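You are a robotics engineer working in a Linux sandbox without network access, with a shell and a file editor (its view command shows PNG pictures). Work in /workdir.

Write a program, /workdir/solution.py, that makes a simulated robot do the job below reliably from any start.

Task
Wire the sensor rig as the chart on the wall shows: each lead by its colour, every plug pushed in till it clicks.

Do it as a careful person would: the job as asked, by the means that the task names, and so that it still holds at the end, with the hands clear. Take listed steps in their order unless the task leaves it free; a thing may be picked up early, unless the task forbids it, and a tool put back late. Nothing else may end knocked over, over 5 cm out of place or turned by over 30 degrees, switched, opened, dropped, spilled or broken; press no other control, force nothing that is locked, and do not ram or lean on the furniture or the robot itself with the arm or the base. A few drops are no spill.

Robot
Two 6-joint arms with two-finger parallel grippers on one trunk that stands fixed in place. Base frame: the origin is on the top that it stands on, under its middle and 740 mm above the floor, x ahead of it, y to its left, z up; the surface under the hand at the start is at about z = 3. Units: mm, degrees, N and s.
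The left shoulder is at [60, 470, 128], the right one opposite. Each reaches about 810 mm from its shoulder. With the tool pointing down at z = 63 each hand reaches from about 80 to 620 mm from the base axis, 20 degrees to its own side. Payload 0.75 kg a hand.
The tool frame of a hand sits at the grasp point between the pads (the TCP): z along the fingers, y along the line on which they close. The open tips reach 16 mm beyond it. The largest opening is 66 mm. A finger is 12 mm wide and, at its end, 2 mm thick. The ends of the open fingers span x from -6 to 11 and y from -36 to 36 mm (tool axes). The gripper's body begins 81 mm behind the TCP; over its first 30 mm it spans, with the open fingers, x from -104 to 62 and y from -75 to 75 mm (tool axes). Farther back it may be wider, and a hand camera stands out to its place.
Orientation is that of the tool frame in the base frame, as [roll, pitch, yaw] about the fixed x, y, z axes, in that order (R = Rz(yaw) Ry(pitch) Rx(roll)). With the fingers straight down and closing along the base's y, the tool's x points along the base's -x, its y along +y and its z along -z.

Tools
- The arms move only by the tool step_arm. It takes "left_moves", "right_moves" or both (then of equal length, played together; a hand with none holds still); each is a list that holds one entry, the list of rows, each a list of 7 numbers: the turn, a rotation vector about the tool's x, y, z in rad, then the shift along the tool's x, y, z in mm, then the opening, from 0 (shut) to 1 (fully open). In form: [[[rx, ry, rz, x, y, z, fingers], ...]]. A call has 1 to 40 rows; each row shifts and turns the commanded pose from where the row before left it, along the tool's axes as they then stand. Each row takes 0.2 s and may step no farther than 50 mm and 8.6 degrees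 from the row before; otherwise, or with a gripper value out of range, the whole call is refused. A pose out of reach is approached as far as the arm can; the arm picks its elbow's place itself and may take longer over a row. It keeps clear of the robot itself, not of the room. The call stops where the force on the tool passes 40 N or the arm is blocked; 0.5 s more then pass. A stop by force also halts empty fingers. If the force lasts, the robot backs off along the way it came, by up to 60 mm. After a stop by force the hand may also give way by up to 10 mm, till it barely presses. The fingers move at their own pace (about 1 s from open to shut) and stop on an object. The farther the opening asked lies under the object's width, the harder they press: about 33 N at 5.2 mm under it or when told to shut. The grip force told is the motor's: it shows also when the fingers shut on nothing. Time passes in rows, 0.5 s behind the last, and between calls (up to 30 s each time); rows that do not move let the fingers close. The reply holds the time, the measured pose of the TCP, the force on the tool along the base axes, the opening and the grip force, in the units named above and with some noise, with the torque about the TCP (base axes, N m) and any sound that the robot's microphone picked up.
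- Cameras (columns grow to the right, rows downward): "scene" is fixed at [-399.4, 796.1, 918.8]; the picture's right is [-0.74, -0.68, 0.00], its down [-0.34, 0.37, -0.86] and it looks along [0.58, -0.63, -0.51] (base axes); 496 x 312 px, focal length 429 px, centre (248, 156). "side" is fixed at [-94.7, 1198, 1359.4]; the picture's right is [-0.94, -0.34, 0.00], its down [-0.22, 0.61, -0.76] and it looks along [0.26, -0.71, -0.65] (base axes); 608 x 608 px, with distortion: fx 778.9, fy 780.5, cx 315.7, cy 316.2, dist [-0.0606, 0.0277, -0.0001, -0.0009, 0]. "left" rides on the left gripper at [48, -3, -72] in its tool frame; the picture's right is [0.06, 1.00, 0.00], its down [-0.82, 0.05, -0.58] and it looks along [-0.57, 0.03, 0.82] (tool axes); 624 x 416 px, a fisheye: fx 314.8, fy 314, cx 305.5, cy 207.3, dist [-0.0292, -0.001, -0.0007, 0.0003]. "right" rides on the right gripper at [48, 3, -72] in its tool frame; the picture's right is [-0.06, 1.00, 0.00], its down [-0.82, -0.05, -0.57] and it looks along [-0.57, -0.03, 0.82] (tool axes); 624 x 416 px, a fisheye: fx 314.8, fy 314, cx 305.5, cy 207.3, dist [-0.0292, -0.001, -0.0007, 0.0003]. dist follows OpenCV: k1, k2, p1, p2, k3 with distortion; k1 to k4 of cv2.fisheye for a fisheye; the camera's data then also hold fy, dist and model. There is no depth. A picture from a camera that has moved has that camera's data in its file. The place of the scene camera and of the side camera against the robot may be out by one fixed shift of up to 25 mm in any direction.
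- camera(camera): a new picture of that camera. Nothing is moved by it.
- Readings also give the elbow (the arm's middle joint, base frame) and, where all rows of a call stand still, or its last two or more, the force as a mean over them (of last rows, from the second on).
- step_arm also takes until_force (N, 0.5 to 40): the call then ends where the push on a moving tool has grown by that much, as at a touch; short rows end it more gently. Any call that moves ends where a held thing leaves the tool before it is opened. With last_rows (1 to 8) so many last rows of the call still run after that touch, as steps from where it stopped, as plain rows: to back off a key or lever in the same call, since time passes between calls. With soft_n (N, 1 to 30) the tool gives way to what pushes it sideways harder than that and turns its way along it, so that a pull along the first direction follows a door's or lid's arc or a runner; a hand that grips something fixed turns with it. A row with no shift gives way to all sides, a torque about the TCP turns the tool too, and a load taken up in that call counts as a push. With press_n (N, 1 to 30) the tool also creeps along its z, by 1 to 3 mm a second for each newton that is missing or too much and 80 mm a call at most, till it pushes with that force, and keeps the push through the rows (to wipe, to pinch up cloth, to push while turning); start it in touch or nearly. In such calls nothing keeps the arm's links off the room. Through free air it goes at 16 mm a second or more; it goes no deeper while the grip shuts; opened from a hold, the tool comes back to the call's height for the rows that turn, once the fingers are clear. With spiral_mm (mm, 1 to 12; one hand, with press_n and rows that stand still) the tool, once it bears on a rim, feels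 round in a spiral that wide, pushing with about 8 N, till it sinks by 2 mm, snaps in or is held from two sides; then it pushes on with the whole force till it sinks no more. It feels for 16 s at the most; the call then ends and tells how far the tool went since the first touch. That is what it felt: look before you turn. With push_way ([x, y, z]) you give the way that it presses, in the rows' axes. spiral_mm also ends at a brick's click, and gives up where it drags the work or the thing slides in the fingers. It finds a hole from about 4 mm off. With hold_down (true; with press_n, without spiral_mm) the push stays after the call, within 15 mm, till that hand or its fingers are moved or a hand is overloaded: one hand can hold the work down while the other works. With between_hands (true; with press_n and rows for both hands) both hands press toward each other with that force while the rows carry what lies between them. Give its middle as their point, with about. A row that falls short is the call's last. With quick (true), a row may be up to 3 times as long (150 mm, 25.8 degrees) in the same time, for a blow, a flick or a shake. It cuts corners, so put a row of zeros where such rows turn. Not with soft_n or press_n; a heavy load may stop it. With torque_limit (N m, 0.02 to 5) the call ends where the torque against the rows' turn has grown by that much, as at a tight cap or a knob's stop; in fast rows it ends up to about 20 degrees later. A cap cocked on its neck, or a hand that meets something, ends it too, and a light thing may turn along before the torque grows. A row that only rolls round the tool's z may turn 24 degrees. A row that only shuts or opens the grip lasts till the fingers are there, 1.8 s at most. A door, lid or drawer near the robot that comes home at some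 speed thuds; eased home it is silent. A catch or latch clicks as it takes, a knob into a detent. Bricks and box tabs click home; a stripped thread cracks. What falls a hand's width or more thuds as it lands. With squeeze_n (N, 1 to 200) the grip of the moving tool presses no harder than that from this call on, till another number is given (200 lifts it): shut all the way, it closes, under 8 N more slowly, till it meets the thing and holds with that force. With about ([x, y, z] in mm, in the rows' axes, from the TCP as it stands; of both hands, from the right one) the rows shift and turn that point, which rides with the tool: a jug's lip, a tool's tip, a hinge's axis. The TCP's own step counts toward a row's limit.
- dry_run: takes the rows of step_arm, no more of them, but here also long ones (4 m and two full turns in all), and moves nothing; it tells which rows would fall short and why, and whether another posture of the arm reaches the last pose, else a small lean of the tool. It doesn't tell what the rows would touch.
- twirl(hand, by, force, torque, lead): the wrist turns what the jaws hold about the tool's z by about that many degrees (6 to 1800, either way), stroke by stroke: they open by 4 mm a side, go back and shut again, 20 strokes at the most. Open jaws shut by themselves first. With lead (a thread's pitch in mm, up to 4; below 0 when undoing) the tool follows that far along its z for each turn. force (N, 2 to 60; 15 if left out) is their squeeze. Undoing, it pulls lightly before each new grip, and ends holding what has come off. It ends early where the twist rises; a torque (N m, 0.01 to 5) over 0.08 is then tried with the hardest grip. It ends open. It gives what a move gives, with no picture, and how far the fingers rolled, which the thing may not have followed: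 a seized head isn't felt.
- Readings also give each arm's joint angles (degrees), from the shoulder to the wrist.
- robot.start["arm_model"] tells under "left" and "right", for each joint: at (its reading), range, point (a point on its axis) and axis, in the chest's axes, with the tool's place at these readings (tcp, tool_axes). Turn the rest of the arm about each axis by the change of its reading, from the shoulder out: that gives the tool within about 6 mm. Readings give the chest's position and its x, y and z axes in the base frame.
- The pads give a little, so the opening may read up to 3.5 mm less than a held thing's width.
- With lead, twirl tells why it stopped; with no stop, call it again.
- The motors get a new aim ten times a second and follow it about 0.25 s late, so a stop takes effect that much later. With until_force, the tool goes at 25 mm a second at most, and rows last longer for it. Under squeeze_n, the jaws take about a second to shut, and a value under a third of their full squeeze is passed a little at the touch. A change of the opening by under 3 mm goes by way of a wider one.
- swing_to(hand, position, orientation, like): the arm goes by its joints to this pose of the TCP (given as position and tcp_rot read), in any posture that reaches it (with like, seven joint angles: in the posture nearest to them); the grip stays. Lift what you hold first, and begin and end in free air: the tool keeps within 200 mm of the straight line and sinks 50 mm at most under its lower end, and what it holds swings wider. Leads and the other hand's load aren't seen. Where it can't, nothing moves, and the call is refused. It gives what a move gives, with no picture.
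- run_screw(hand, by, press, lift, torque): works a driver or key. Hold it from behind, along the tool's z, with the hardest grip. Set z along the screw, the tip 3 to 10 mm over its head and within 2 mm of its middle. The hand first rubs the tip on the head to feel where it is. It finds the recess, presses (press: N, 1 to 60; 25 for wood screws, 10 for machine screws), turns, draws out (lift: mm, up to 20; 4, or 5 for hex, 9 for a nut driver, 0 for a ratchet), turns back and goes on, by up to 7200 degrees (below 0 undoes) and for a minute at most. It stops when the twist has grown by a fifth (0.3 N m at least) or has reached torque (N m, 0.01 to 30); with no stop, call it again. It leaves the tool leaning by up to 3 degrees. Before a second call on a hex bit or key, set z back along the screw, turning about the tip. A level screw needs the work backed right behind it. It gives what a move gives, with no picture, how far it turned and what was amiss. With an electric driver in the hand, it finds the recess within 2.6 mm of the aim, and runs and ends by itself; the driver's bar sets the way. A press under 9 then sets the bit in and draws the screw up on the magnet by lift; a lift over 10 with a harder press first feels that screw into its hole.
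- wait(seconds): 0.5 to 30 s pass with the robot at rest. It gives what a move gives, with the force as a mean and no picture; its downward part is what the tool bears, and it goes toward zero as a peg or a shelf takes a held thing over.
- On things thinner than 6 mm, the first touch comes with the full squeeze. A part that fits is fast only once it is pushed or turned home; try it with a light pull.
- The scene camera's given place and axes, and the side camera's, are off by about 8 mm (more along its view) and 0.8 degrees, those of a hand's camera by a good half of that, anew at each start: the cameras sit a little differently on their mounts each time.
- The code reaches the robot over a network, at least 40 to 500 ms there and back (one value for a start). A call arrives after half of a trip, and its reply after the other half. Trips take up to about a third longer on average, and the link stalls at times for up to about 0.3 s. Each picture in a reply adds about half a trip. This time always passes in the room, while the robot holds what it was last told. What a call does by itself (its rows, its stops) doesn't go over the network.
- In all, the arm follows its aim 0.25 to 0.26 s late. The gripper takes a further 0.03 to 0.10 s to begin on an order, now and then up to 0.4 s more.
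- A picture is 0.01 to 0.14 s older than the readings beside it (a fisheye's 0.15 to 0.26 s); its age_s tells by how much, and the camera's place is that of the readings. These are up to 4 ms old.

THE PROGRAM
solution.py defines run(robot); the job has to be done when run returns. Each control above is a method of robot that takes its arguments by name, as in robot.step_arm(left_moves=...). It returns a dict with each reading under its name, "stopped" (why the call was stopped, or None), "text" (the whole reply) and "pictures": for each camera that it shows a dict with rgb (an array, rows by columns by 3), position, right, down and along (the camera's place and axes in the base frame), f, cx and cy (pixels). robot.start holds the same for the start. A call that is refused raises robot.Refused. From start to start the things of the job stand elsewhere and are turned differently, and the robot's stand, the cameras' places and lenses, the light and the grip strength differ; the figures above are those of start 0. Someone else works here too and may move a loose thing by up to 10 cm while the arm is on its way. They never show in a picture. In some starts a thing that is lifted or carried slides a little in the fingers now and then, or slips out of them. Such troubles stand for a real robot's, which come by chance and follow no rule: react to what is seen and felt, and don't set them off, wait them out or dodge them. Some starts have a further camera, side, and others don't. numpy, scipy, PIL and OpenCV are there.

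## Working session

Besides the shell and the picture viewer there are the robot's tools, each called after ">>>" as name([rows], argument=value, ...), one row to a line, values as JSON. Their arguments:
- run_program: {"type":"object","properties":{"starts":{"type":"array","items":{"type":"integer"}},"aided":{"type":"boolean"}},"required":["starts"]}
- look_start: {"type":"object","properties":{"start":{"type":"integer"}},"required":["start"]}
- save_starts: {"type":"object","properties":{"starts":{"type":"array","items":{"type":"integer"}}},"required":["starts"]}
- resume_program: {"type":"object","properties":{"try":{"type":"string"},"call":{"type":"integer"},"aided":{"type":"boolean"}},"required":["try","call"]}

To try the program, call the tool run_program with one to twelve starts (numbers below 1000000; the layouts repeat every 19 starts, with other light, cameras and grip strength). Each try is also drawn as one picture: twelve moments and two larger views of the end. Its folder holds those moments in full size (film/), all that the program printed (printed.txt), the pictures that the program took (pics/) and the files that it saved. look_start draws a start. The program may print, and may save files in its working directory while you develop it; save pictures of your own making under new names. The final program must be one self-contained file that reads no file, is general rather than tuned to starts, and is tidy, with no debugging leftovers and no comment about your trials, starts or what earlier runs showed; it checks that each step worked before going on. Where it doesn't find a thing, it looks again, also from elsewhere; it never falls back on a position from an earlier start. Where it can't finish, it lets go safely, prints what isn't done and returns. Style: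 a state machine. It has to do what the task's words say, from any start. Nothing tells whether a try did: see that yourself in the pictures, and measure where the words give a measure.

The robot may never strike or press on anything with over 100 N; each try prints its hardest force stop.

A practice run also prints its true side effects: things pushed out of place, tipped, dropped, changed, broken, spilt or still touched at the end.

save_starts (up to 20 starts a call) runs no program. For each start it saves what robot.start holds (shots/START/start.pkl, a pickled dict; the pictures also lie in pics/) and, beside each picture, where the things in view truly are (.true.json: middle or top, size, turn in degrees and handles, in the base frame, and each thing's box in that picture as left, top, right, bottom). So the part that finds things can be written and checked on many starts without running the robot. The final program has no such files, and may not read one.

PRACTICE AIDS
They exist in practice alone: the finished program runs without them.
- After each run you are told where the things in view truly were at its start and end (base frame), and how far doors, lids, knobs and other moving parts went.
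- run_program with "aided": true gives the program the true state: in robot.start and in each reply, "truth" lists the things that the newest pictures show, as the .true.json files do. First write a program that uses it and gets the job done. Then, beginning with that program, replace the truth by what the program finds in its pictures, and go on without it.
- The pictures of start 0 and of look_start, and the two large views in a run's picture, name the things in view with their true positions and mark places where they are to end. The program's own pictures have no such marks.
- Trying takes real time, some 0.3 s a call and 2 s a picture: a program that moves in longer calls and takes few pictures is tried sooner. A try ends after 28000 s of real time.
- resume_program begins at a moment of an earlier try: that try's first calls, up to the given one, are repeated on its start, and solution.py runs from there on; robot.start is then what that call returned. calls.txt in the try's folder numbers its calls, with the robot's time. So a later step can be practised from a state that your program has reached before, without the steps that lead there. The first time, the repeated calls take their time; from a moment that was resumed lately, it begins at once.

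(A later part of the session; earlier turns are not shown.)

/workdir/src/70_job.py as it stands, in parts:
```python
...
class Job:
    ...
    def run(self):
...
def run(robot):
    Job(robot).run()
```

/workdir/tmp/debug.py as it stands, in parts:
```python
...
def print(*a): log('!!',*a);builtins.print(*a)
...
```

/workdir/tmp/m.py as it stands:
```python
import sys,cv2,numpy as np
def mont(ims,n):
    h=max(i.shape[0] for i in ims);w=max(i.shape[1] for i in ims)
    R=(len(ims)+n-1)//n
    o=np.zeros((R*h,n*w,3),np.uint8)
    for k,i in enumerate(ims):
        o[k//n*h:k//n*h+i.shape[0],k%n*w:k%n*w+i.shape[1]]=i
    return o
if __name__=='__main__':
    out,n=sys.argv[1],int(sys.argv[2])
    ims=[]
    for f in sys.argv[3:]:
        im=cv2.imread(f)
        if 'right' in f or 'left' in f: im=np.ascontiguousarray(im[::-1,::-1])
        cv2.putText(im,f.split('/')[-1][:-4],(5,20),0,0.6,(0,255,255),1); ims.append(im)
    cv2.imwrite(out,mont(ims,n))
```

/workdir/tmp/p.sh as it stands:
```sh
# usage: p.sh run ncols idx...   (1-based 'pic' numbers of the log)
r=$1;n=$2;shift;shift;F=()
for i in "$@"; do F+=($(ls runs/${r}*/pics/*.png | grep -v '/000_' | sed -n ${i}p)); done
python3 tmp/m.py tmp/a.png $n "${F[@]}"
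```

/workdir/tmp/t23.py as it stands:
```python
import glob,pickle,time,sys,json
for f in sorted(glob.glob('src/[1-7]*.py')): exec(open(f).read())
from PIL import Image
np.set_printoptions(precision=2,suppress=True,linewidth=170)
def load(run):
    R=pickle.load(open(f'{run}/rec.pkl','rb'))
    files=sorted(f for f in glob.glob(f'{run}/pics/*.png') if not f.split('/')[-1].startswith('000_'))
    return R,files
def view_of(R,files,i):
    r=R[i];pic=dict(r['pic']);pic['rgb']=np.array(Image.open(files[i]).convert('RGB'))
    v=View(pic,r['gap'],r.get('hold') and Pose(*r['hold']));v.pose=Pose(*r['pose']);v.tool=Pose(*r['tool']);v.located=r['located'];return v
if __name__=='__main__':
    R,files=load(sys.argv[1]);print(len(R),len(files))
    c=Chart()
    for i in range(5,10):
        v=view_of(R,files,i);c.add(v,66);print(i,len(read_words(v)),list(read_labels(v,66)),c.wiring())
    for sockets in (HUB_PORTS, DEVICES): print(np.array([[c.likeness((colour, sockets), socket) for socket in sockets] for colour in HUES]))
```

```bash
cd /workdir && cat src/40_plugs.py
```

```text
# ---------------------------------------------------------------- seeing the plugs

LYING_SPREAD = (15, 15, 1.5, 0.05, 0.5)
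SURE = 0.6


@dataclass
class Plug:
    """A plug's pose has x along the plug towards its nose.

    fit: the share of its outline seen. blur: how far that strays, in pixels. merit: see plug_merit.
    clutter: how much lies right beside it. views: those that it was measured in.
    """
    colour: str
    pose: Pose
    fit: float = 0.0
    blur: float = 0.0
    merit: float = 0.0
    clutter: float = 0.0
    views: tuple = ()

    def point(self, along):
        return self.pose.p + along * self.pose.R[:, 0]

    def distance(self, other):
        return np.linalg.norm(self.point(GRIP_AT) - other.point(GRIP_AT))


def body_rims():
    angles = np.arange(48) * np.pi / 24
    rims = ((0, PLUG_RADIUS), (-BODY_LENGTH, PLUG_RADIUS), (-PLUG_TAIL, REAR_RADIUS))
    return np.vstack([np.column_stack([np.full(48, x), r * np.cos(angles), r * np.sin(angles)]) for x, r in rims])


BODY_RIMS = body_rims()


def plug_outline(pose, eye, count=72):
    """Points, tangents and outward directions of the coloured body's outline, in the plug's frame."""
    sight = BODY_RIMS - pose.inverse().apply(eye)
    ahead = unit(sight.mean(0))
    right = unit(np.cross(ahead, X + 1e-3 * Z))
    plane = np.array([right, np.cross(ahead, right)])
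    flat = sight @ plane.T / (sight @ ahead)[:, None]
    corners = cv2.convexHull((1000 * flat).astype(np.float32), returnPoints=False).ravel()
    following = np.roll(corners, -1)
    sides = flat[following] - flat[corners]
    lengths = np.linalg.norm(sides, axis=1)
    ends = np.r_[0, np.cumsum(lengths)]
    at = (np.arange(count) + 0.5) / count * ends[-1]
    k = np.searchsorted(ends, at) - 1
    share = ((at - ends[k]) / lengths[k])[:, None]
    along = unit(sides[k])
    out = np.column_stack([along[:, 1], -along[:, 0]])
    out *= np.sign(((flat[corners[k]] - flat.mean(0)) * out).sum(1))[:, None]
    return BODY_RIMS[corners[k]] * (1 - share) + BODY_RIMS[following[k]] * share, along @ plane, out @ plane


def outline_contrast(view, colour, pose):
    """How well a plug at this pose matches the picture, from about 0 to 1."""
    points, _, outward = plug_outline(pose, view.pose.p, 36)
    inner, outer = view.sample(view.mended[colour], pose.apply(np.stack([points - 2 * outward, points + 2 * outward])))
    level = max(np.percentile(inner, 60), 15)
    return float(np.mean(np.minimum(inner / level, 1) - np.minimum(outer / level, 1)))


def plug_edges(view, colour, pose, reach):
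    """The outline's points and the edges found near them; which of those are good, and which may be hidden."""
    points, tangents, outward = plug_outline(pose, view.pose.p)
    placed = pose.apply(points)
    edges = find_edges(view, view.mended[colour], placed, tangents @ pose.R.T, outward @ pose.R.T, reach, -1)
    pixels = np.stack([edges.pixels, view.project(placed)]).astype(np.float32)
    hidden = cv2.remap(view.covered[colour], pixels[..., 0], pixels[..., 1], cv2.INTER_NEAREST).any(0)
    good = (edges.slope > 1.5) & (edges.before > 8) & (edges.after < 0.65 * edges.before) & ~hidden
    return points, edges, good, hidden


def fit_plug(views, colour, expected, spread, pivot=-15.0):
    """Fits a plug's outline. spread: how far it may be off along its x, y, z and in pitch and yaw
    about a pivot on its axis. Shading draws the outline in, so that amount is fitted as well,
    and so is a small shift of each view after the first.
    """
    middle = Pose(pivot * X, np.eye(3))

    def pose_at(x, n=0):
        pose = expected @ middle @ Pose(x[:3], turn(np.r_[0, x[3:5]])) @ middle.inverse()
        return pose.shifted(x[3 + 3 * n:6 + 3 * n]) if n else pose

    def misses_at(x, n):
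        points, edges = found[n][:2]
        return edges.misses(views[n].project(pose_at(x, n).apply(points))) - 0.47 - x[5]

    prior = np.diag(np.r_[spread, 0.15, np.ones(3 * len(views) - 3)] ** -2.0)
    x, steps = np.zeros(len(prior)), 1e-3 * np.eye(len(prior))
    for reach in (4, 3, 2, 1.3, 1, 0.8):
        found = [plug_edges(view, colour, pose_at(x, n), reach) for n, view in enumerate(views)]
        if min(usable.sum() for _, _, usable, _ in found) < 18:
            return Plug(colour, pose_at(x))
        for _ in range(2):
            normal, pull, fits, blurs = prior, prior @ x, [], []
            for n, (_, _, usable, hidden) in enumerate(found):
                misses = misses_at(x, n)
                J = np.column_stack([(misses_at(x + step, n) - misses) / step.sum() for step in steps])
                weighted = J.T * robust_weights(misses, usable, 0.35) / 4
                normal, pull = normal + weighted @ J, pull + weighted @ misses
                fits.append(np.sum(usable & (np.abs(misses) < 1)) / np.sum(1 - 0.7 * hidden))
                blurs.append(np.sqrt(np.mean(np.minimum(misses[usable] ** 2, 1))))
            x = x - np.linalg.solve(normal, pull)
    return Plug(colour, pose_at(x), min(fits), max(blurs), views=tuple(views))


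def find_plugs(view, colours, filled=()):
    """The loose plugs of these colours that a view shows lying in front of the rig."""
    places = view.ground
    distance, aside = np.linalg.norm(places - view.pose.p, axis=2), np.abs(places[..., 1])
    searched = (distance < 650) & (aside < 420) & (places[..., 0] < np.where(aside > RIG_EDGE, 60, -3))
    radius = PLUG_RADIUS * view.focal[0] / distance
    plugs = []
    for colour in colours:
        coloured = is_coloured(view.mended[colour], view.grey).astype(np.uint8)
        thickness = cv2.distanceTransform(coloured, cv2.DIST_L2, 5) / radius
        labels, count = ndimage.label(searched & (thickness > 0.68))
        for label in range(1, count + 1):
            core = labels == label
            middle = places[core].mean(0)
            if thickness[core].max() > 1.7 or np.linalg.norm(places[core] - middle, axis=1).max() > 35:
                continue
            sight = unit(middle - view.pose.p)
            if any(np.linalg.norm(np.cross(SOCKETS[s] - 28 * X - view.pose.p, sight)) < 12 for s in filled):
                continue
            plugs += [plug for plug in fit_lying(view, colour, middle) if plug.fit > 0.45 and plug.merit > 0.1]
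    return distinct(plugs)


def fit_lying(view, colour, middle):
    """Rated fits of a plug that lies about a place, pointing either way."""
    headings = turn(np.outer(np.arange(0, 360, 15) * DEG, Z))
    guesses = [Pose(middle + ahead * R[:, 0], R) for ahead in (10, 14) for R in headings]
    best = max(guesses, key=lambda guess: outline_contrast(view, colour, guess))
    fits = [fit_plug([view], colour, best, LYING_SPREAD)]
    for length in (26, 32):
        fits.append(fit_plug([view], colour, fits[0].pose @ Pose(-length * X, turn(np.pi * Z)), LYING_SPREAD))
    for fit in fits:
        fit.merit = plug_merit(view, fit)
    return fits


def distinct(plugs):
    """The best sighting of each plug, best first."""
    kept = []
    for plug in sorted(plugs, key=lambda plug: -plug.merit):
        if all(plug.distance(other) > 22 for other in kept if other.colour == plug.colour):
            kept.append(plug)
    return kept


def plug_merit(view, plug):
    """Rates a fit: a close outline, with the lead behind the body and bare metal ahead of it."""
    probes = np.array([[plug.point(s) for s in stations]
                       for stations in ((6, 8, 10), (-8, -14, -20), -PLUG_TAIL - np.arange(3, 8, 2))])
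    ahead, body, lead = view.sample(view.mended[plug.colour], probes).mean(1)
    return plug.fit - plug.blur + 0.4 * np.clip((lead - ahead) / (body + 1), -1, 1)


def follow_plug(view, plug, filled):
    """A plug seen before, measured anew with a further view; None if it no longer lies thereabouts.

    Views from two sides also tell its height and slope: its lead may hold it up.
    """
    views = (view, *plug.views)
    ends, eye = np.array([plug.point(0), plug.point(-30)]), views[-1].pose.p
    guesses = [plug.pose]
    for heights in itertools.product(LYING_Z + np.arange(0, 31, 3), repeat=2):
        front, rear = eye + (ends - eye) * ((heights - eye[2]) / (ends[:, 2] - eye[2]))[:, None]
        axes = axes_along(unit(front - rear))
        if abs(np.linalg.norm(front - rear) - 30) < 6:
            guesses.append(Pose(0.5 * (front + rear) + 15 * axes[:, 0], axes))
    best = max(guesses, key=lambda guess: sum(outline_contrast(seen, plug.colour, guess) for seen in views))
    found = fit_plug(views, plug.colour, best, (6, 6, 4, 0.15, 0.2))
    if found.fit < 0.55 or found.blur > 0.55:
        found = next((other for other in find_plugs(view, [plug.colour], filled)
                      if other.merit > SURE and plug.distance(other) < 25), None)
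    if found:
        found.pose = Pose(found.pose.p, axes_along(found.pose.R[:, 0]))
    return found


def find_held(view, colour, hold):
    """The plug in the fingers, which may have slid or tipped from the hold; None if it does not show."""
    middle = Pose(GRIP_AT * X, np.eye(3))
    guesses = [view.tool @ hold @ middle @ Pose(np.array([along, 0, up]), turn(tip * DEG * Y)) @ middle.inverse()
               for along in range(-12, 13, 4) for up in (-6, -3, 0, 3, 6) for tip in range(-30, 31, 15)]
    best = max(guesses, key=lambda guess: outline_contrast(view, colour, guess))
    fits = [fit_plug([view], colour, guess, (5, 1.5, 5, 0.2, 0.06)) for guess in (view.tool @ hold, best)]
    plug = fits[1] if fits[1].fit > fits[0].fit + 0.08 else fits[0]
    return plug if plug.fit > 0.38 else None


def find_in_socket(view, colour, socket):
    """The plug that sticks in a socket, however deep; None if none shows."""
    guesses = [Pose(SOCKETS[socket] - (SEATED_RIM + proud) * X, np.eye(3)) for proud in (0, 3, 6, 9)]
    best = max(guesses, key=lambda guess: outline_contrast(view, colour, guess))
    plug = fit_plug([view], colour, best, (4, 0.5, 0.3, 0.05, 0.05), pivot=SEATED_RIM + 3)
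    return plug if plug.fit > 0.55 else None


def leads_at(views, points, colours=HUES, unseen=False):
    """Which of a 2-d array of points all the views show in the same lead's colour.

    unseen is what a view says of points outside its picture.
    """
    shown = [[is_coloured(view.sample(view.chroma[colour], points, 255 * unseen), view.sample(view.grey, points))
              for view in views] for colour in colours]
    return np.all(shown, axis=1).any(0)


def is_overhung(views, plug):
    """Whether two views show another lead passing over a plug or over the start of its own lead."""
    ground = plug.pose.apply(np.array([(x, y, 0) for x in range(-50, 21, 3) for y in range(-9, 10, 3)]))
    points = ground + np.arange(4, 49, 4)[:, None, None] * Z
    return leads_at(views, points, other_colours(plug.colour)).any(0).mean() > 0.2


def is_draped(view, colour, pose):
    """Whether another lead lies on a plug."""
    points = np.array([[(x, y, 0) for x in range(-22, -1, 2)] for y in (-5, -2.5, 0, 2.5, 5)])
    return leads_at([view], pose.apply(points), other_colours(colour)).mean() > 0.12


def find_crossings(view, colours):
    """Pairs of a lower and an upper lead: the upper one cuts the lower one's picture in two."""
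    on_mat = (np.abs(view.ground[..., 0] + 250) < 235) & (np.abs(view.ground[..., 1]) < RIG_EDGE)
    crossings = set()
    for lower in colours:
        labels, _ = ndimage.label(view.coloured[lower])
        pieces = np.flatnonzero(np.bincount(labels.ravel())[1:] > 40) + 1
        between = sum(widened(labels == piece, view.lead_width + 8) for piece in pieces) > 1
        crossings |= {(lower, upper) for upper in colours
                      if upper != lower and np.sum(between & on_mat & ndimage.binary_opening(view.coloured[upper])) > 5}
    return crossings


def trace_lead(views, plug):
    """Poses on the first 100 mm of a plug's lead where the views show it, level and with x towards the plug.

    That stretch is taken to be two arcs, each with its own bend sideways and upward.
    """
    bends = np.array(list(itertools.product(np.arange(-9, 9.1, 0.5), range(-10, 11), range(-2, 3), range(-2, 3))))
    turned = np.cumsum(np.repeat(bends.reshape(-1, 2, 2) * DEG, 10, axis=2), axis=2)
    yaw, slope = heading(-plug.pose.R[:, 0]) + turned[:, 0], -np.arcsin(plug.pose.R[2, 0]) + turned[:, 1]
    steps = 5 * np.stack([np.cos(slope) * np.cos(yaw), np.cos(slope) * np.sin(yaw), np.sin(slope)], -1)
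    courses = plug.point(-PLUG_TAIL) + np.cumsum(steps, axis=1)
    courses[..., 2] = np.maximum(courses[..., 2], MAT_Z + LEAD_RADIUS)
    strengths = [view.sample(cv2.GaussianBlur(view.mended[plug.colour], (0, 0), 2), courses) for view in views]
    best = np.sqrt(np.min(strengths, axis=0)).sum(1).argmax()
    shown = leads_at(views, courses[best, None], [plug.colour])[0]
    return [Pose(point, turn((angle + np.pi) * Z)) for point, angle in zip(courses[best, shown], yaw[best, shown])]
```

```bash
cd /workdir && python3 - <<'E'
import subprocess
o=subprocess.run('python3 tmp/s.py 029',shell=True,capture_output=True,text=True).stdout
for blk in o.split('== '):
    if 'start106' in blk[:40]: print('\n'.join(l[:400] for l in blk.splitlines()[-11:]))
E
grep -A1 -B1 'lean' runs/029_start950017/log.txt | sed -n '21,24p' | cut -c1-600;  grep -B3 -A4 'blocked' runs/029_start380011/log.txt | cut -c1-700; cat src/50_arm.py
```

```text
pic156 o(-42,-122) h27>5 r p27 r-7 b0 c2.6 1:1.3 0:0.4 2:-3.0 4:-0.1 3:0.2 4:-0.9 3:0.0 5:None 7:-1.8 6:None 5:None 7:-1.5 6:None 2:-2.8 4:-0.1 3:0.9 5:None 2:-2.5 1:2.1 0:0.3 inspect press_home
pic168 o(-158,-102) h-72>5 r c0.0 f0.84 <# back 24 gap 26 err [-0.2  0.1 -1. ]> g15.2 L[-150.1, -28.2, 25.8] <# back 0 gap 0 err [-6.9 -1.1 -3.8]> lay_down let_go
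pic172 o(-97,-91) h-36>5 r c0.0 f0.93 g13.4 P[9. -0. 2.2]F26
pic177 o(-51,-207) h-19>6 r c0.0 f0.94 pull_out <pull_out: there is no room to take the plug or its lead> recover let_go
pic182 o(-51,-207) h-19>6 r c0.0 f0.96 <# back 12 gap 26 err [ 3.1 -0.9 -0.2]> g10.3 <take: the fingers closed to 10.3 mm, which is not a plug's width> recover let_go
pic185 o(-39,-221) h-28>6 r c0.0 f0.96 pull_out <pull_out: there is no room to take the plug or its lead> recover let_go
pic190 o(-39,-221) h-28>6 r c0.0 f0.96 g13.7 P[9.4 -0.2 2.]F23
pic194 survey 1:1.2 0:0.3 2:-1.6 4:-0.8 3:0.1 4:-1.0 3:0.3 5:-0.8 7:-2.8 6:0.6 inspect press_home
pic199 survey 1:1.4 0:0.4 2:-1.6 4:-0.4 3:0.4 4:-1.1 3:0.3 5:-0.8 7:-0.2 6:0.4 2:-1.0 1:2.0 0:0.5 inspect press_home
pic205 survey 1:1.4 0:0.3 2:-0.8 4:-0.7 3:0.0 4:-1.3 3:0.1 5:-0.9 7:-0.2 6:0.7 inspect press_home
pic210 survey 1:1.1 0:0.3 2:-0.9 4:0.3 3:0.1 4:0.2 3:0.5 5:-0.6 7:-0.3 6:0.3 inspect <The rig is wired as the chart shows.>
#trace -30,0.4,-1.5 -25,0.9,-1.5 -19,0.1,0.1 -14,-1.1,-0.2 -12,0.4,0.1 -9,0.2,0.3 -5,0.4,0.9 -3,-0.1,-0.7 1,0.2,-0.6 1,0.4,-0.4
#trace lean 3:2.9,0.4,-0.4|-10,-9,1 6:3.8,0.6,-0.3|-4,1,0 8:4.6,0.9,-0.1|-6,3,1 10:5.2,0.8,0.1|-10,-1,-1 13:5.4,0.9,0.3|-12,2,-2 16:6.6,0.7,0.8|-10,6,-0 18:7.8,0.1,1.7|-18,-3,-2 20:9.3,0.0,2.5|-17,2,-2 grip 33.0
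402s pic60 push entry [ 9.7 -1.8  2.3] bias [ 0.1  0.1 -0. ] hold [-13.    0.1  23.7] pitch 36 roll 21 F 23
--
364s pic48 approach [-213.3   83.3   12.5] tilt -1 fit 0.94 clutter 0.00
377s pic49 take gap 13.0 hold [-11.8   0.   22.6]
394s pic50 line_up entry [-2.4  0.2 -0.1] bias [ 0.1  0.3 -0.5] hold [-12.   -0.2  23.1] pitch 31 roll 14 F 26
!! push: stopped in row 4 (right hand): the arm was blocked; the commanded pose is now the measured one
#trace -27,-1.1,-2.1 -24,-0.2,-2.0 -20,-0.4,-0.7 -15,0.0,-0.6 -10,-0.6,-0.6 -8,0.2,-0.7 -4,-0.4,0.0 -2,0.2,-0.1 -0,0.3,-0.0 1,0.2,-0.1
#trace lean 3:2.7,0.2,-0.2|-3,0,2 6:3.9,0.4,-0.1|-6,-1,-0 8:4.8,0.3,-0.0|-9,-3,-2 10:5.1,0.3,0.1|-14,-5,-3 13:6.0,0.1,0.2|-14,-3,-2 16:6.4,0.1,0.2|-16,-4,-3 18:7.1,-0.3,0.5|-21,-8,-3 20:9.6,-0.3,1.2|-20,-3,-3 grip 33.2
410s pic50 push entry [10.8 -1.3  1.3] bias [ 0.1  0.3 -0.5] hold [-12.   -0.2  23.1] pitch 31 roll 14 F 23
430s pic54 survey orange [-108.6 -283.2   11.3] h-76 -> 6 right p32 r0 b0 c0.0
# ---------------------------------------------------------------- moving an arm

class Setback(Exception):
    """A step did not work out, but may be tried again."""


@contextlib.contextmanager
def noted(step):
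    """Lets a Setback end a step early, and prints it."""
    try:
        yield
    except Setback as setback:
        print(f"{step}: {setback}")


class Arm:
    """Moves an arm to true poses, making up for its calibration and its soft, sticky joints."""
    HALF_BAND = np.array([0.17, 0.85, 0.5, 0.15, 0.2, 0.2]) * DEG
    STIFFNESS = np.array([75, 160, 237, 70, 70, 20]) * 1000.0
    LONGEST_REACH = 585.0

    def __init__(self, robot, side, calibration):
        self.robot, self.side, self.calibration = robot, side, calibration
        self.chain = calibration.chains[side]
        self.opening = 1.0
        self.calibrated = False
        self.clicked = self.popped = False
        self._read(robot.start)
        self._forget_command()

    def _read(self, reply):
        self.reply = reply
        self.gap = reply[self.side + "_finger_gap"]
        self._listen(reply)
        guess = np.radians(reply[self.side + "_joint angles"])[self.chain.used]
        self.q = self.chain.solve(read_pose(reply, self.side), guess)[0]

    def _listen(self, reply):
        """A plug clicks as it latches and pops as it is pulled out."""
        heard = str(reply.get("heard"))
        self.clicked |= "snap" in heard or "click" in heard
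        self.popped |= "pop" in heard

    def _forget_command(self):
        """slack: where each joint stands in its dead band. leaning: the joints' wind-up in a push."""
        self.target, self.slack, self.leaning = self.q, np.zeros(6), np.zeros(6)

    @property
    def pose(self):
        return self.calibration.tool(self.side, self.q)

    @property
    def force(self):
        return self.calibration.base.R @ self.reply[self.side + "_wrist_force"]

    @property
    def holding(self):
        return self.opening == 0 and 11.5 < self.gap < 16

    def strain(self, goal):
        """Zero for an easy pose, more near full stretch or with a straight wrist, inf out of reach."""
        q, miss = self.calibration.joints(self.side, goal, self.chain.home)
        points = self.chain.links(q)[2]
        reach = np.linalg.norm(points[4] - points[1])
        if miss > 1 or reach > self.LONGEST_REACH:
            return np.inf
        return max(0, reach - self.LONGEST_REACH + 25) / 25 + max(0, 15 - abs(q[4]) / DEG) / 4

    def joints(self, goal, near):
        q, miss = self.calibration.joints(self.side, goal, near)
        if miss > 2:
            raise Setback("a pose is out of reach")
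        return q

    def row(self, command, step):
        return [*map(float, command.R.T @ step[3:]), *map(float, command.R.T @ step[:3]), self.opening]

    def send(self, rows, rest):
        rows = rows + [[0.0] * 6 + [self.opening]] * rest
        for first in range(0, len(rows), 40):
            self._read(self.robot.step_arm(**{self.side + "_moves": [rows[first:first + 40]]}))
            if self.reply["stopped"]:
                self._forget_command()
                raise Setback(self.reply["stopped"])

    def path_through(self, goals, stride):
        """Joint angles along straight lines through the goals, slowing down at the end."""
        path, pose, q = [], self.pose, self.q
        for goal in goals:
            step = pose.step_to(goal)
            count = int(max(np.linalg.norm(step[:3]) / stride, np.linalg.norm(step[3:]) / (7 * DEG))) + 1
            shares = np.arange(1, count + 1) / count
            if goal is goals[-1]:
                shares = np.r_[shares[:-1], 1 - 0.25 / count, 1]
            for share in shares:
                q = self.joints(pose.nudged(share * step), q)
                path.append(q)
            pose = goal
        return path

    def move(self, *goals, stride=35):
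        """Runs through the goals; a joint that turns back gets its dead band added."""
        rows, q, slack = [], self.q, self.slack
        command = self.chain.pose(q + slack * self.HALF_BAND)
        for target in self.path_through(goals, stride):
            slack, q = np.clip(slack + (target - q) / (0.03 * DEG), -1, 1), target
            step = command.step_to(self.chain.pose(q + slack * self.HALF_BAND))
            parts = int(max(np.linalg.norm(step[:3]) / 48, np.linalg.norm(step[3:]) / (8.3 * DEG))) + 1
            for _ in range(parts):
                rows.append(self.row(command, step / parts))
                command = command.nudged(step / parts)
        self.send(rows, 2)
        self.target, self.slack = q, slack

    def edge(self, goal, gain=0.5):
        """A small step on to the goal that also makes up a share of the last step's miss."""
        offset = self.slack * self.HALF_BAND
        last = self.chain.pose(self.target + offset)
        command = last.nudged(gain * last.step_to(self.chain.pose(self.q + offset)))
        self.target = self.joints(goal, self.q)
        self.send([self.row(command, command.step_to(self.chain.pose(self.target + offset)))], 1)

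    def lean(self, force, steer):
        """Winds the joints up to push with a force, and nudges the tool by steer."""
        to_base = self.calibration.base.R.T
        J = self.chain.jacobian(self.q)
        leaning = J[:3].T @ (to_base @ force) / self.STIFFNESS
        step = J @ (leaning - self.leaning) + np.kron(np.eye(2), to_base) @ steer
        self.leaning = leaning
        parts = int(np.linalg.norm(step[:3]) / 10) + 1
        self.send([self.row(self.chain.pose(self.q), step / parts)] * parts, 2)

    def relax(self):
        if self.leaning.any():
            self.lean(np.zeros(3), np.zeros(6))
            self._forget_command()

    def set_gap(self, gap):
        self.opening = float(gap / FULL_GAP)
        self.send([], 4)

    def look(self, filled, match=0, hold=None):
        """A picture with its true pose. With match, at least so many sockets must be recognised."""
        reply = self.robot.camera(camera=self.side)
        self._listen(reply)
        view, calibration = View(reply["pictures"][self.side], self.gap, hold), self.calibration
        self.q = self.chain.solve(view.reported @ calibration.mounts[self.side].inverse(), self.q)[0]
        locate(view, calibration, self.side, self.q, filled, match)
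        return view


def locate(view, calibration, side, q, filled, match):
    """Sets a view's true pose from the rig's face, if that shows, and improves the calibration."""
    to_tool = calibration.mount(side).inverse()
    expected, covariance = calibration.expect(side, q)
    view.pose = expected
    view.tool = expected @ to_tool
    if match:
        count, pose = match_sockets(view, covariance)
        if count < match:
            return
        view.pose, view.tool = pose, pose @ to_tool
    sighting = fit_face(view, covariance, filled)
    if sighting is None:
        view.pose = expected
    else:
        calibration.add_sighting(side, q, *sighting)
        view.located = True
    view.tool = view.pose @ calibration.mount(side).inverse()
```

```bash
cd /workdir && bash tmp/p.sh 029_start106 3 12 13 23 31 86 87
```

```text
(no output)
```

View /workdir/tmp/a.png

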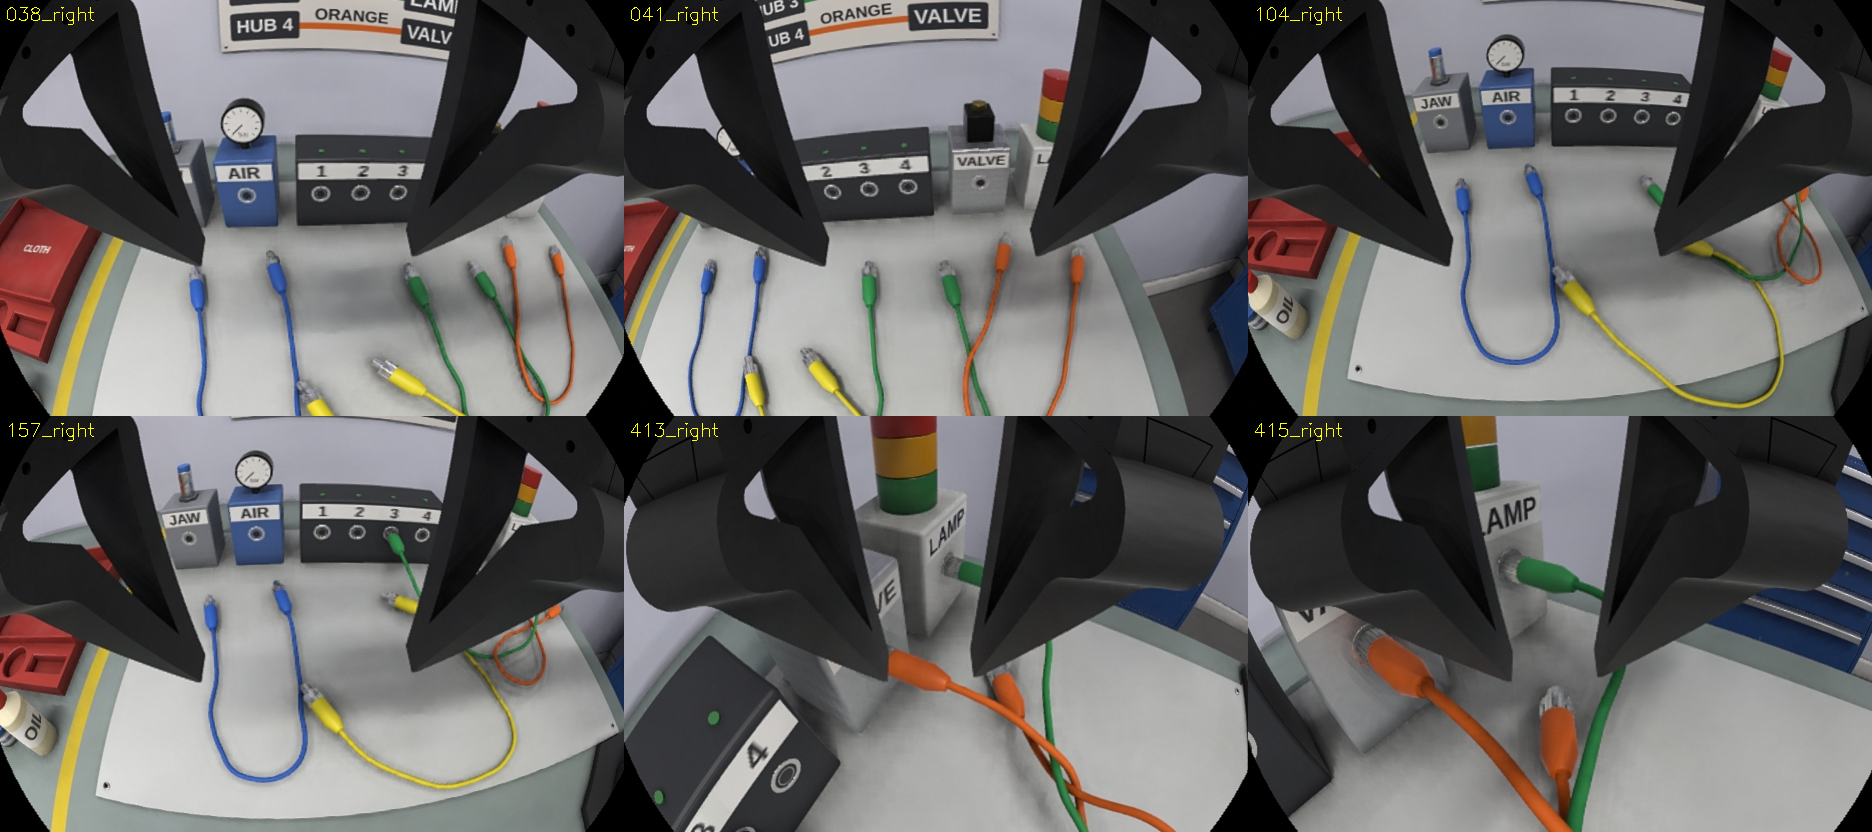

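```bash
cd /workdir && cat tmp/base.py | head -40; echo ----; cat tmp/t34.py; echo ----; cat tmp/t38.py | head -40; echo; cat tmp/sub.py; rm -rf tmp/src_v29; cp -r src tmp/src_v29
```

```text
import numpy as np, cv2, pickle, time
from scipy.spatial.transform import Rotation as Rot
np.set_printoptions(precision=2, suppress=True, linewidth=170)
DOWN=np.diag([-1.,1.,-1.])
def rot(rpy): return Rot.from_euler('xyz',rpy,degrees=True).as_matrix()
def att(yaw=0,pitch=0,roll=0):
    # pitch>0: fingers lean forward
    return Rot.from_euler('ZYX',[yaw,-pitch,roll],degrees=True).as_matrix()@DOWN
class Arm:
    def __init__(s,robot,side):
        s.r=robot;s.side=side;s.last=robot.start
        s.p=s.pos();s.R=s.ori();s.g=1.;s.log=[]
    def pos(s): return np.array(s.last[s.side+'_position'],float)
    def ori(s): return rot(s.last[s.side+'_tcp_rot'])
    def rows(s,p,R,g,step=45,dstep=8,n=None):
        rv=Rot.from_matrix(s.R.T@R).as_rotvec()
        d=np.array(p,float)-s.p
        n=n or int(max(1,np.ceil(np.linalg.norm(d)/step),np.ceil(np.degrees(np.linalg.norm(rv))/dstep)))
        out=[];Rc=s.R.copy()
        for i in range(n):
            out.append([*map(float,rv/n),*map(float,Rc.T@d/n),float(g)])
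            Rc=Rc@Rot.from_rotvec(rv/n).as_matrix()
        return out
    def go(s,p=None,R=None,g=None,hold=0,step=45,n=None,**kw):
        p=s.p if p is None else np.array(p,float);R=s.R if R is None else R;g=s.g if g is None else g
        rows=s.rows(p,R,g,step,n=n)+[[0,0,0,0,0,0,float(g)]]*hold
        s.last=s.r.step_arm(**{s.side+'_moves':[rows]},**kw)
        s.p,s.R,s.g=p,R,g
        s.rep()
        return s.last
    def rep(s):
        L=s.last;k=s.side
        print(f"t={L['clock']:.1f} cmd",s.p,'err',s.pos()-s.p,'rerr',np.degrees(Rot.from_matrix(s.ori()@s.R.T).as_rotvec()),'F',L[k+'_wrist_force'],'gap',L[k+'_finger_gap'],L[k+'_grip_force'],L['stopped'],list(L.get('pictures',{})))
    def pic(s,cam=None):
        r=s.r.camera(camera=cam or s.side)
        s.log.append(r)
        return r
    def save(s): pickle.dump(s.log,open('log.pkl','wb'))
----
exec(open('tmp/t23.py').read().split("if __name__")[0])
tiles=[]
for a in sys.argv[1:]:
    run,n=a.split(':');R,files=load('runs/'+run);v=view_of(R,files,int(n)-1)
    im=cv2.resize(np.clip(v.rgb,0,255).astype(np.uint8),None,fx=1.5,fy=1.5,interpolation=cv2.INTER_CUBIC)
    an=np.linspace(0,6.28,24)
    for s in SOCKETS:
        for r in (HOLE_RADIUS,RING_OUTER):
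            for q in v.project(s+r*np.c_[0*an,np.cos(an),np.sin(an)]): cv2.circle(im,tuple(((q+.5)*1.5).astype(int).tolist()),1,(255,0,255),-1)
    im=np.ascontiguousarray(im[::-1,::-1][0:560,230:700]);cv2.putText(im,a+str(v.located),(5,15),0,.5,(255,255,0));tiles.append(im)
Image.fromarray(np.vstack([np.hstack(tiles[i:i+3]) for i in range(0,len(tiles),3)])).save('tmp/a.png')
----
exec(open('tmp/t23.py').read().split("if __name__")[0])
import re
for run in sorted(sum((glob.glob('runs/'+a+'*') for a in sys.argv[1:]),[])):
    R,files=load(run);L=open(run+'/log.txt').read().split('\n');out=[];col=None
    for l in L:
        m=re.match(r'\d+s pic(\d+) survey (\w+) \[(.*?)\] h(\S+)',l)
        if m: col=m[2];h=float(m[4])
        m=re.match(r'\d+s pic(\d+) approach \[(.*?)\]',l)
        if m:
            n=int(m[1]);vs=[view_of(R,files,n-2),view_of(R,files,n-1)]
            p=fit_plug(vs[::-1],col,Pose(np.array(m[2].split(),float),turn(h*DEG*Z)),(3,3,3,.3,.3))
            ground=p.pose.apply(np.array([(x, y, 0) for x in range(-50, 21, 3) for y in range(-9, 10, 3)]))
            s=leads_at(vs,ground+np.arange(4,49,4)[:,None,None]*Z,other_colours(col)).any(0).mean()
            if s>0: out.append(f'over{n}{col[0]}:{s:.2f}')
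        m=re.match(r'\d+s pic(\d+) (take|line_up).* hold \[',l)
        if m:
            v=view_of(R,files,int(m[1])-1)
            if v.hold is None: continue
            p=find_held(v,col,v.hold);pose=p.pose if p else v.tool@v.hold
            points=np.array([[(x, y, 0) for x in range(-22, -1, 2)] for y in (-5, -2.5, 0, 2.5, 5)])
            s=leads_at([v],pose.apply(points),other_colours(col)).mean()
            if s>0: out.append(f'drape{m[1]}{col[0]}:{s:.2f}')
    print(run[5:],*out)

def sub(p,*pairs):
    s=open(p).read()
    for a,b in pairs:
        assert a in s,(p,a)
        s=s.replace(a,b)
    open(p,'w').write(s)
```

```bash
cd /workdir && cat src/10_geometry.py
```

```text
"""Wires the sensor rig as the chart on the wall shows.

A hand camera finds the rig, and the rig's face then serves as a calibration target for the
arm and its camera. The chart is read by matching its words to the labels on the rig. Each
plug is then found, picked up, measured in the fingers, lined up with its socket and pushed home.

The states (see Job), with the ways round trouble in brackets:
    find_rig > read_chart > prepare_left_arm > survey
    survey > approach > [pull_out] > take > line_up > [lay_down] > push > release > survey
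    survey > inspect > [press_home] > finish
    any state > [recover] > [let_go] > survey, or finish once there were too many setbacks

Unless said otherwise, places are in the rig's frame: the origin is on the bench under the
middle of the hub's face, x goes into the rig, y to the left and z up. Units: mm, N, radians.
"""
import contextlib
import copy
import functools
import itertools
from collections import Counter, defaultdict
from dataclasses import dataclass
from typing import NamedTuple

import cv2
import numpy as np
from scipy import ndimage
from scipy.spatial.transform import Rotation

X, Y, Z = np.eye(3)
DEG = np.pi / 180

# The rig: where the search for it begins (base frame), and its face.
RIG_GUESS = (500, -200)
RIG_EDGE = 285.0
SOCKETS = np.array([[0, y, 53.0] for y in (240, 150, 67.5, 22.5, -22.5, -67.5, -150, -240)])
HUB_PORTS = (2, 3, 4, 5)
DEVICES = (0, 1, 6, 7)
HOLE_RADIUS, RING_INNER, RING_OUTER = 4.8, 7.6, 10.5
LABEL_BOTTOM, LABEL_TOP = 73.0, 93.0

# A plug. Its place is the middle of the front rim of its coloured body.
HUES = {"blue": 220, "green": 135, "yellow": 54, "orange": 20}
PLUG_RADIUS, REAR_RADIUS = 7.45, 4.1
BODY_LENGTH, TAPER_LENGTH = 22.4, 10.5
PLUG_TAIL = BODY_LENGTH + TAPER_LENGTH
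LEAD_LENGTH, LEAD_RADIUS = 370.0, 2.5
NOSE_REACH = 22.0
SEATED_RIM = 11.5
GRIP_AT = -14.0
MAT_Z = 3.0
LYING_Z = MAT_Z + 7.5

# Corners of a finger in the tool frame; y counts outward from the finger's inner face.
TIP_NEAR, TIP_FAR = np.array([7.7, 0, 16.5]), np.array([-2.45, 0, 16.6])
FINGER_FAR, FINGER_NEAR = np.array([-9.25, 0, -25]), np.array([14.0, 9.3, -10])
TIP_THICKNESS = 1.3
FULL_GAP = 66.0


# ---------------------------------------------------------------- geometry

def unit(v):
    return v / np.linalg.norm(v, axis=-1, keepdims=True)


def turn(rotvec):
    return Rotation.from_rotvec(rotvec).as_matrix()


def rotvec_of(R):
    return Rotation.from_matrix(R).as_rotvec()


def nearest_rotation(M):
    u, _, vt = np.linalg.svd(M)
    return u @ vt


def axes_along(direction):
    """Axes with x along the direction and y level."""
    left = unit(np.cross(Z, direction))
    return np.column_stack([direction, left, np.cross(direction, left)])


def heading(direction):
    return float(np.arctan2(direction[1], direction[0]))


def attitude(yaw, pitch, roll=0.0):
    """Tool axes with the fingers down, pitched forward, rolled about the heading and yawed."""
    return turn(yaw * Z) @ turn(roll * X) @ turn(-pitch * Y) @ np.diag([-1.0, 1.0, -1.0])


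def grid(origin, across, down, width, height):
    return (origin + np.arange(width)[None, :, None] * across
            + np.arange(height)[:, None, None] * down)


@dataclass
class Pose:
    p: np.ndarray
    R: np.ndarray

    def __matmul__(self, other):
        return Pose(self.p + self.R @ other.p, self.R @ other.R)

    def inverse(self):
        return Pose(-self.R.T @ self.p, self.R.T)

    def apply(self, points):
        return points @ self.R.T + self.p

    def shifted(self, shift):
        return Pose(self.p + shift, self.R)

    def nudged(self, step):
        """Shifted by step[:3] and turned about its own origin by step[3:]."""
        return Pose(self.p + step[:3], turn(step[3:]) @ self.R)

    def step_to(self, other):
        return np.r_[other.p - self.p, rotvec_of(other.R @ self.R.T)]


class View:
    """A fisheye picture, white-balanced, with its camera's pose, the fingers' gap and the hold on a plug."""

    def __init__(self, picture, gap=FULL_GAP, hold=None):
        self.gap, self.hold = gap, hold
        self.focal = np.array([picture["f"], picture.get("fy", picture["f"])])
        self.centre = np.array([picture["cx"], picture["cy"]])
        self.dist = np.asarray(picture["dist"], float)
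        axes = np.column_stack([picture["right"], picture["down"], picture["along"]])
        self.reported = Pose(np.asarray(picture["position"], float), nearest_rotation(axes))
        self.pose = self.reported
        self.tool = None
        self.located = False
        rgb = np.asarray(picture["rgb"], np.float32)
        sample = rgb[::3, ::3].reshape(-1, 3)
        level = sample.mean(1)
        neutral = (level > 70) & (level < 235) & (np.ptp(sample, axis=1) < 0.3 * level)
        if neutral.sum() > 50:
            rgb = rgb / np.median(sample[neutral] / level[neutral, None], axis=0)
        self.rgb = rgb
        self.grey = rgb.mean(2)

    def chroma(self):
        return {colour: chroma(self.rgb, colour) for colour in HUES}

    def coloured(self):
        return {colour: is_coloured(self.chroma[colour], self.grey) for colour in HUES}

    def ground(self):
        """Where each pixel's ray comes down to the height of a lying plug; far off if it never does."""
        height, width = self.grey.shape
        pixels = np.stack(np.meshgrid(np.arange(width), np.arange(height)), -1).astype(float)
        rays = self.rays(pixels)
        fall = np.where(self.inside(pixels, 2), np.minimum(rays[..., 2], -1e-3), -1e-3)
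        return (self.pose.p + rays * ((LYING_Z - self.pose.p[2]) / fall)[..., None]).astype(np.float32)

    def lead_width(self):
        """Room enough, in pixels, for the width of a lead near the mat."""
        return int(np.clip(3400 / (self.pose.p[2] - LYING_Z), 9, 37)) | 1

    def covered(self):
        """For each colour, where leads of the other colours may hide it."""
        others = {colour: np.any([self.coloured[other] for other in other_colours(colour)], axis=0) for colour in HUES}
        return {colour: widened(others[colour], 5 + self.lead_width // 20 * 2) for colour in HUES}

    def mended(self):
        """Each colour's strength, carried on under the leads that cross it."""
        bridge = disc(self.lead_width)
        return {colour: np.where(self.covered[colour], cv2.morphologyEx(own, cv2.MORPH_CLOSE, bridge), own)
                for colour, own in self.chroma.items()}

    def _stretch(self, angle):
        a2, k = angle * angle, self.dist
        return 1 + a2 * (k[0] + a2 * (k[1] + a2 * (k[2] + a2 * k[3])))

    def project(self, points, pose=None):
        pose = pose or self.pose
        q = (points - pose.p) @ pose.R
        radius = np.hypot(q[..., 0], q[..., 1]) + 1e-9
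        angle = np.minimum(np.arctan2(radius, q[..., 2]), 1.5)
        return q[..., :2] * (angle * self._stretch(angle) / radius)[..., None] * self.focal + self.centre

    def rays(self, pixels):
        m = (pixels - self.centre) / self.focal
        radius = np.hypot(m[..., 0], m[..., 1]) + 1e-12
        angle = radius
        for _ in range(8):
            angle = radius / self._stretch(angle)
        own = np.concatenate([m * (np.sin(angle) / radius)[..., None], np.cos(angle)[..., None]], -1)
        return own @ self.pose.R.T

    def inside(self, pixels, margin=5):
        height, width = self.grey.shape
        in_lens = np.linalg.norm((pixels - self.centre) / self.focal, axis=-1) < 0.97
        return (in_lens & (pixels[..., 0] > margin) & (pixels[..., 0] < width - 1 - margin)
                & (pixels[..., 1] > margin) & (pixels[..., 1] < height - 1 - margin))

    def sample(self, image, points, outside=0):
        """The image's values at a 2-d array of points in space."""
        pixels = self.project(points).astype(np.float32)
        return cv2.remap(image, pixels[..., 0], pixels[..., 1], cv2.INTER_LINEAR, borderValue=outside)

    def pose_jacobian(self, points, pose):
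        """The points' pixels and how they move when the camera's pose is nudged."""
        pixels = self.project(points, pose)
        steps = np.diag([0.05] * 3 + [1e-4] * 3)
        columns = [(self.project(points, pose.nudged(s)) - pixels) / s.sum() for s in steps]
        return pixels, np.stack(columns, -1)


def chroma(rgb, colour):
    """How strongly each pixel shows a lead's colour; greys and other hues give zero."""
    a = rgb[..., 0] - 0.5 * (rgb[..., 1] + rgb[..., 2])
    b = 0.866 * (rgb[..., 1] - rgb[..., 2])
    cos, sin = np.cos(HUES[colour] * DEG), np.sin(HUES[colour] * DEG)
    along, across = a * cos + b * sin, np.abs(b * cos - a * sin)
    return np.maximum(along - 2.5 * np.maximum(across - 0.2 * along - 3, 0), 0).astype(np.float32)


def other_colours(colour):
    return [other for other in HUES if other != colour]


def disc(size):
    return cv2.getStructuringElement(cv2.MORPH_ELLIPSE, (size, size))


def widened(mask, size):
    return cv2.dilate(mask.astype(np.uint8), disc(size))


def is_coloured(strength, grey):
    return strength > np.maximum(12, 0.3 * grey)


@dataclass
class Edges:
    """Edge points in a picture, with the image's slope across them and its values on both sides."""
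    pixels: np.ndarray
    normals: np.ndarray
    slope: np.ndarray
    before: np.ndarray
    after: np.ndarray

    def misses(self, pixels):
        return ((pixels - self.pixels) * self.normals).sum(-1)


def find_edges(view, image, points, tangents, outward, reach, rising):
    """Searches across an outline, up to reach mm each way, for the steepest step in the image.

    rising is +1 where the image grows brighter outward and -1 where it grows darker.
    """
    start = view.project(points)
    along = unit(view.project(points + 0.1 * tangents) - start + 1e-9)
    normals = np.column_stack([along[:, 1], -along[:, 0]])
    scale = ((view.project(points + outward) - start) * normals).sum(1)
    normals *= np.where(scale < 0, -1, 1)[:, None]
    span = np.maximum(reach * np.abs(scale), 1.5)
    offsets = np.arange(-np.ceil(span.max()) - 3, np.ceil(span.max()) + 3.1, 0.5)
    line = (start[:, None] + normals[:, None] * offsets[None, :, None]).astype(np.float32)
    profile = cv2.remap(image, line[..., 0], line[..., 1], cv2.INTER_LINEAR, borderMode=cv2.BORDER_REPLICATE)
    slope = 2 * np.reshape(rising, (-1, 1)) * ndimage.gaussian_filter1d(profile, 1.5, axis=1, order=1)
    peak = (slope >= np.roll(slope, 1, 1)) & (slope > np.roll(slope, -1, 1))
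    near = np.abs(offsets) <= span[:, None]
    merit = slope * peak * near * np.exp(-0.5 * (offsets / span[:, None]) ** 2)
    rows = np.arange(len(points))
    k = merit[:, 4:-4].argmax(1) + 4
    left, top, right = slope[rows, k - 1], slope[rows, k], slope[rows, k + 1]
    fine = np.clip(0.5 * (left - right) / np.minimum(left - 2 * top + right, -1e-6), -1, 1)
    pixels = start + normals * (offsets[k] + 0.5 * fine)[:, None]
    valid = (merit[rows, k] > 0) & view.inside(pixels)
    return Edges(pixels, normals, top * valid, profile[rows, k - 4], profile[rows, k + 4])


def robust_weights(misses, usable, least=0.3):
    spread = max(least, 1.5 * np.median(np.abs(misses[usable])))
    return usable / (1 + 0.5 * (misses / spread) ** 2) ** 2 / spread ** 2
```

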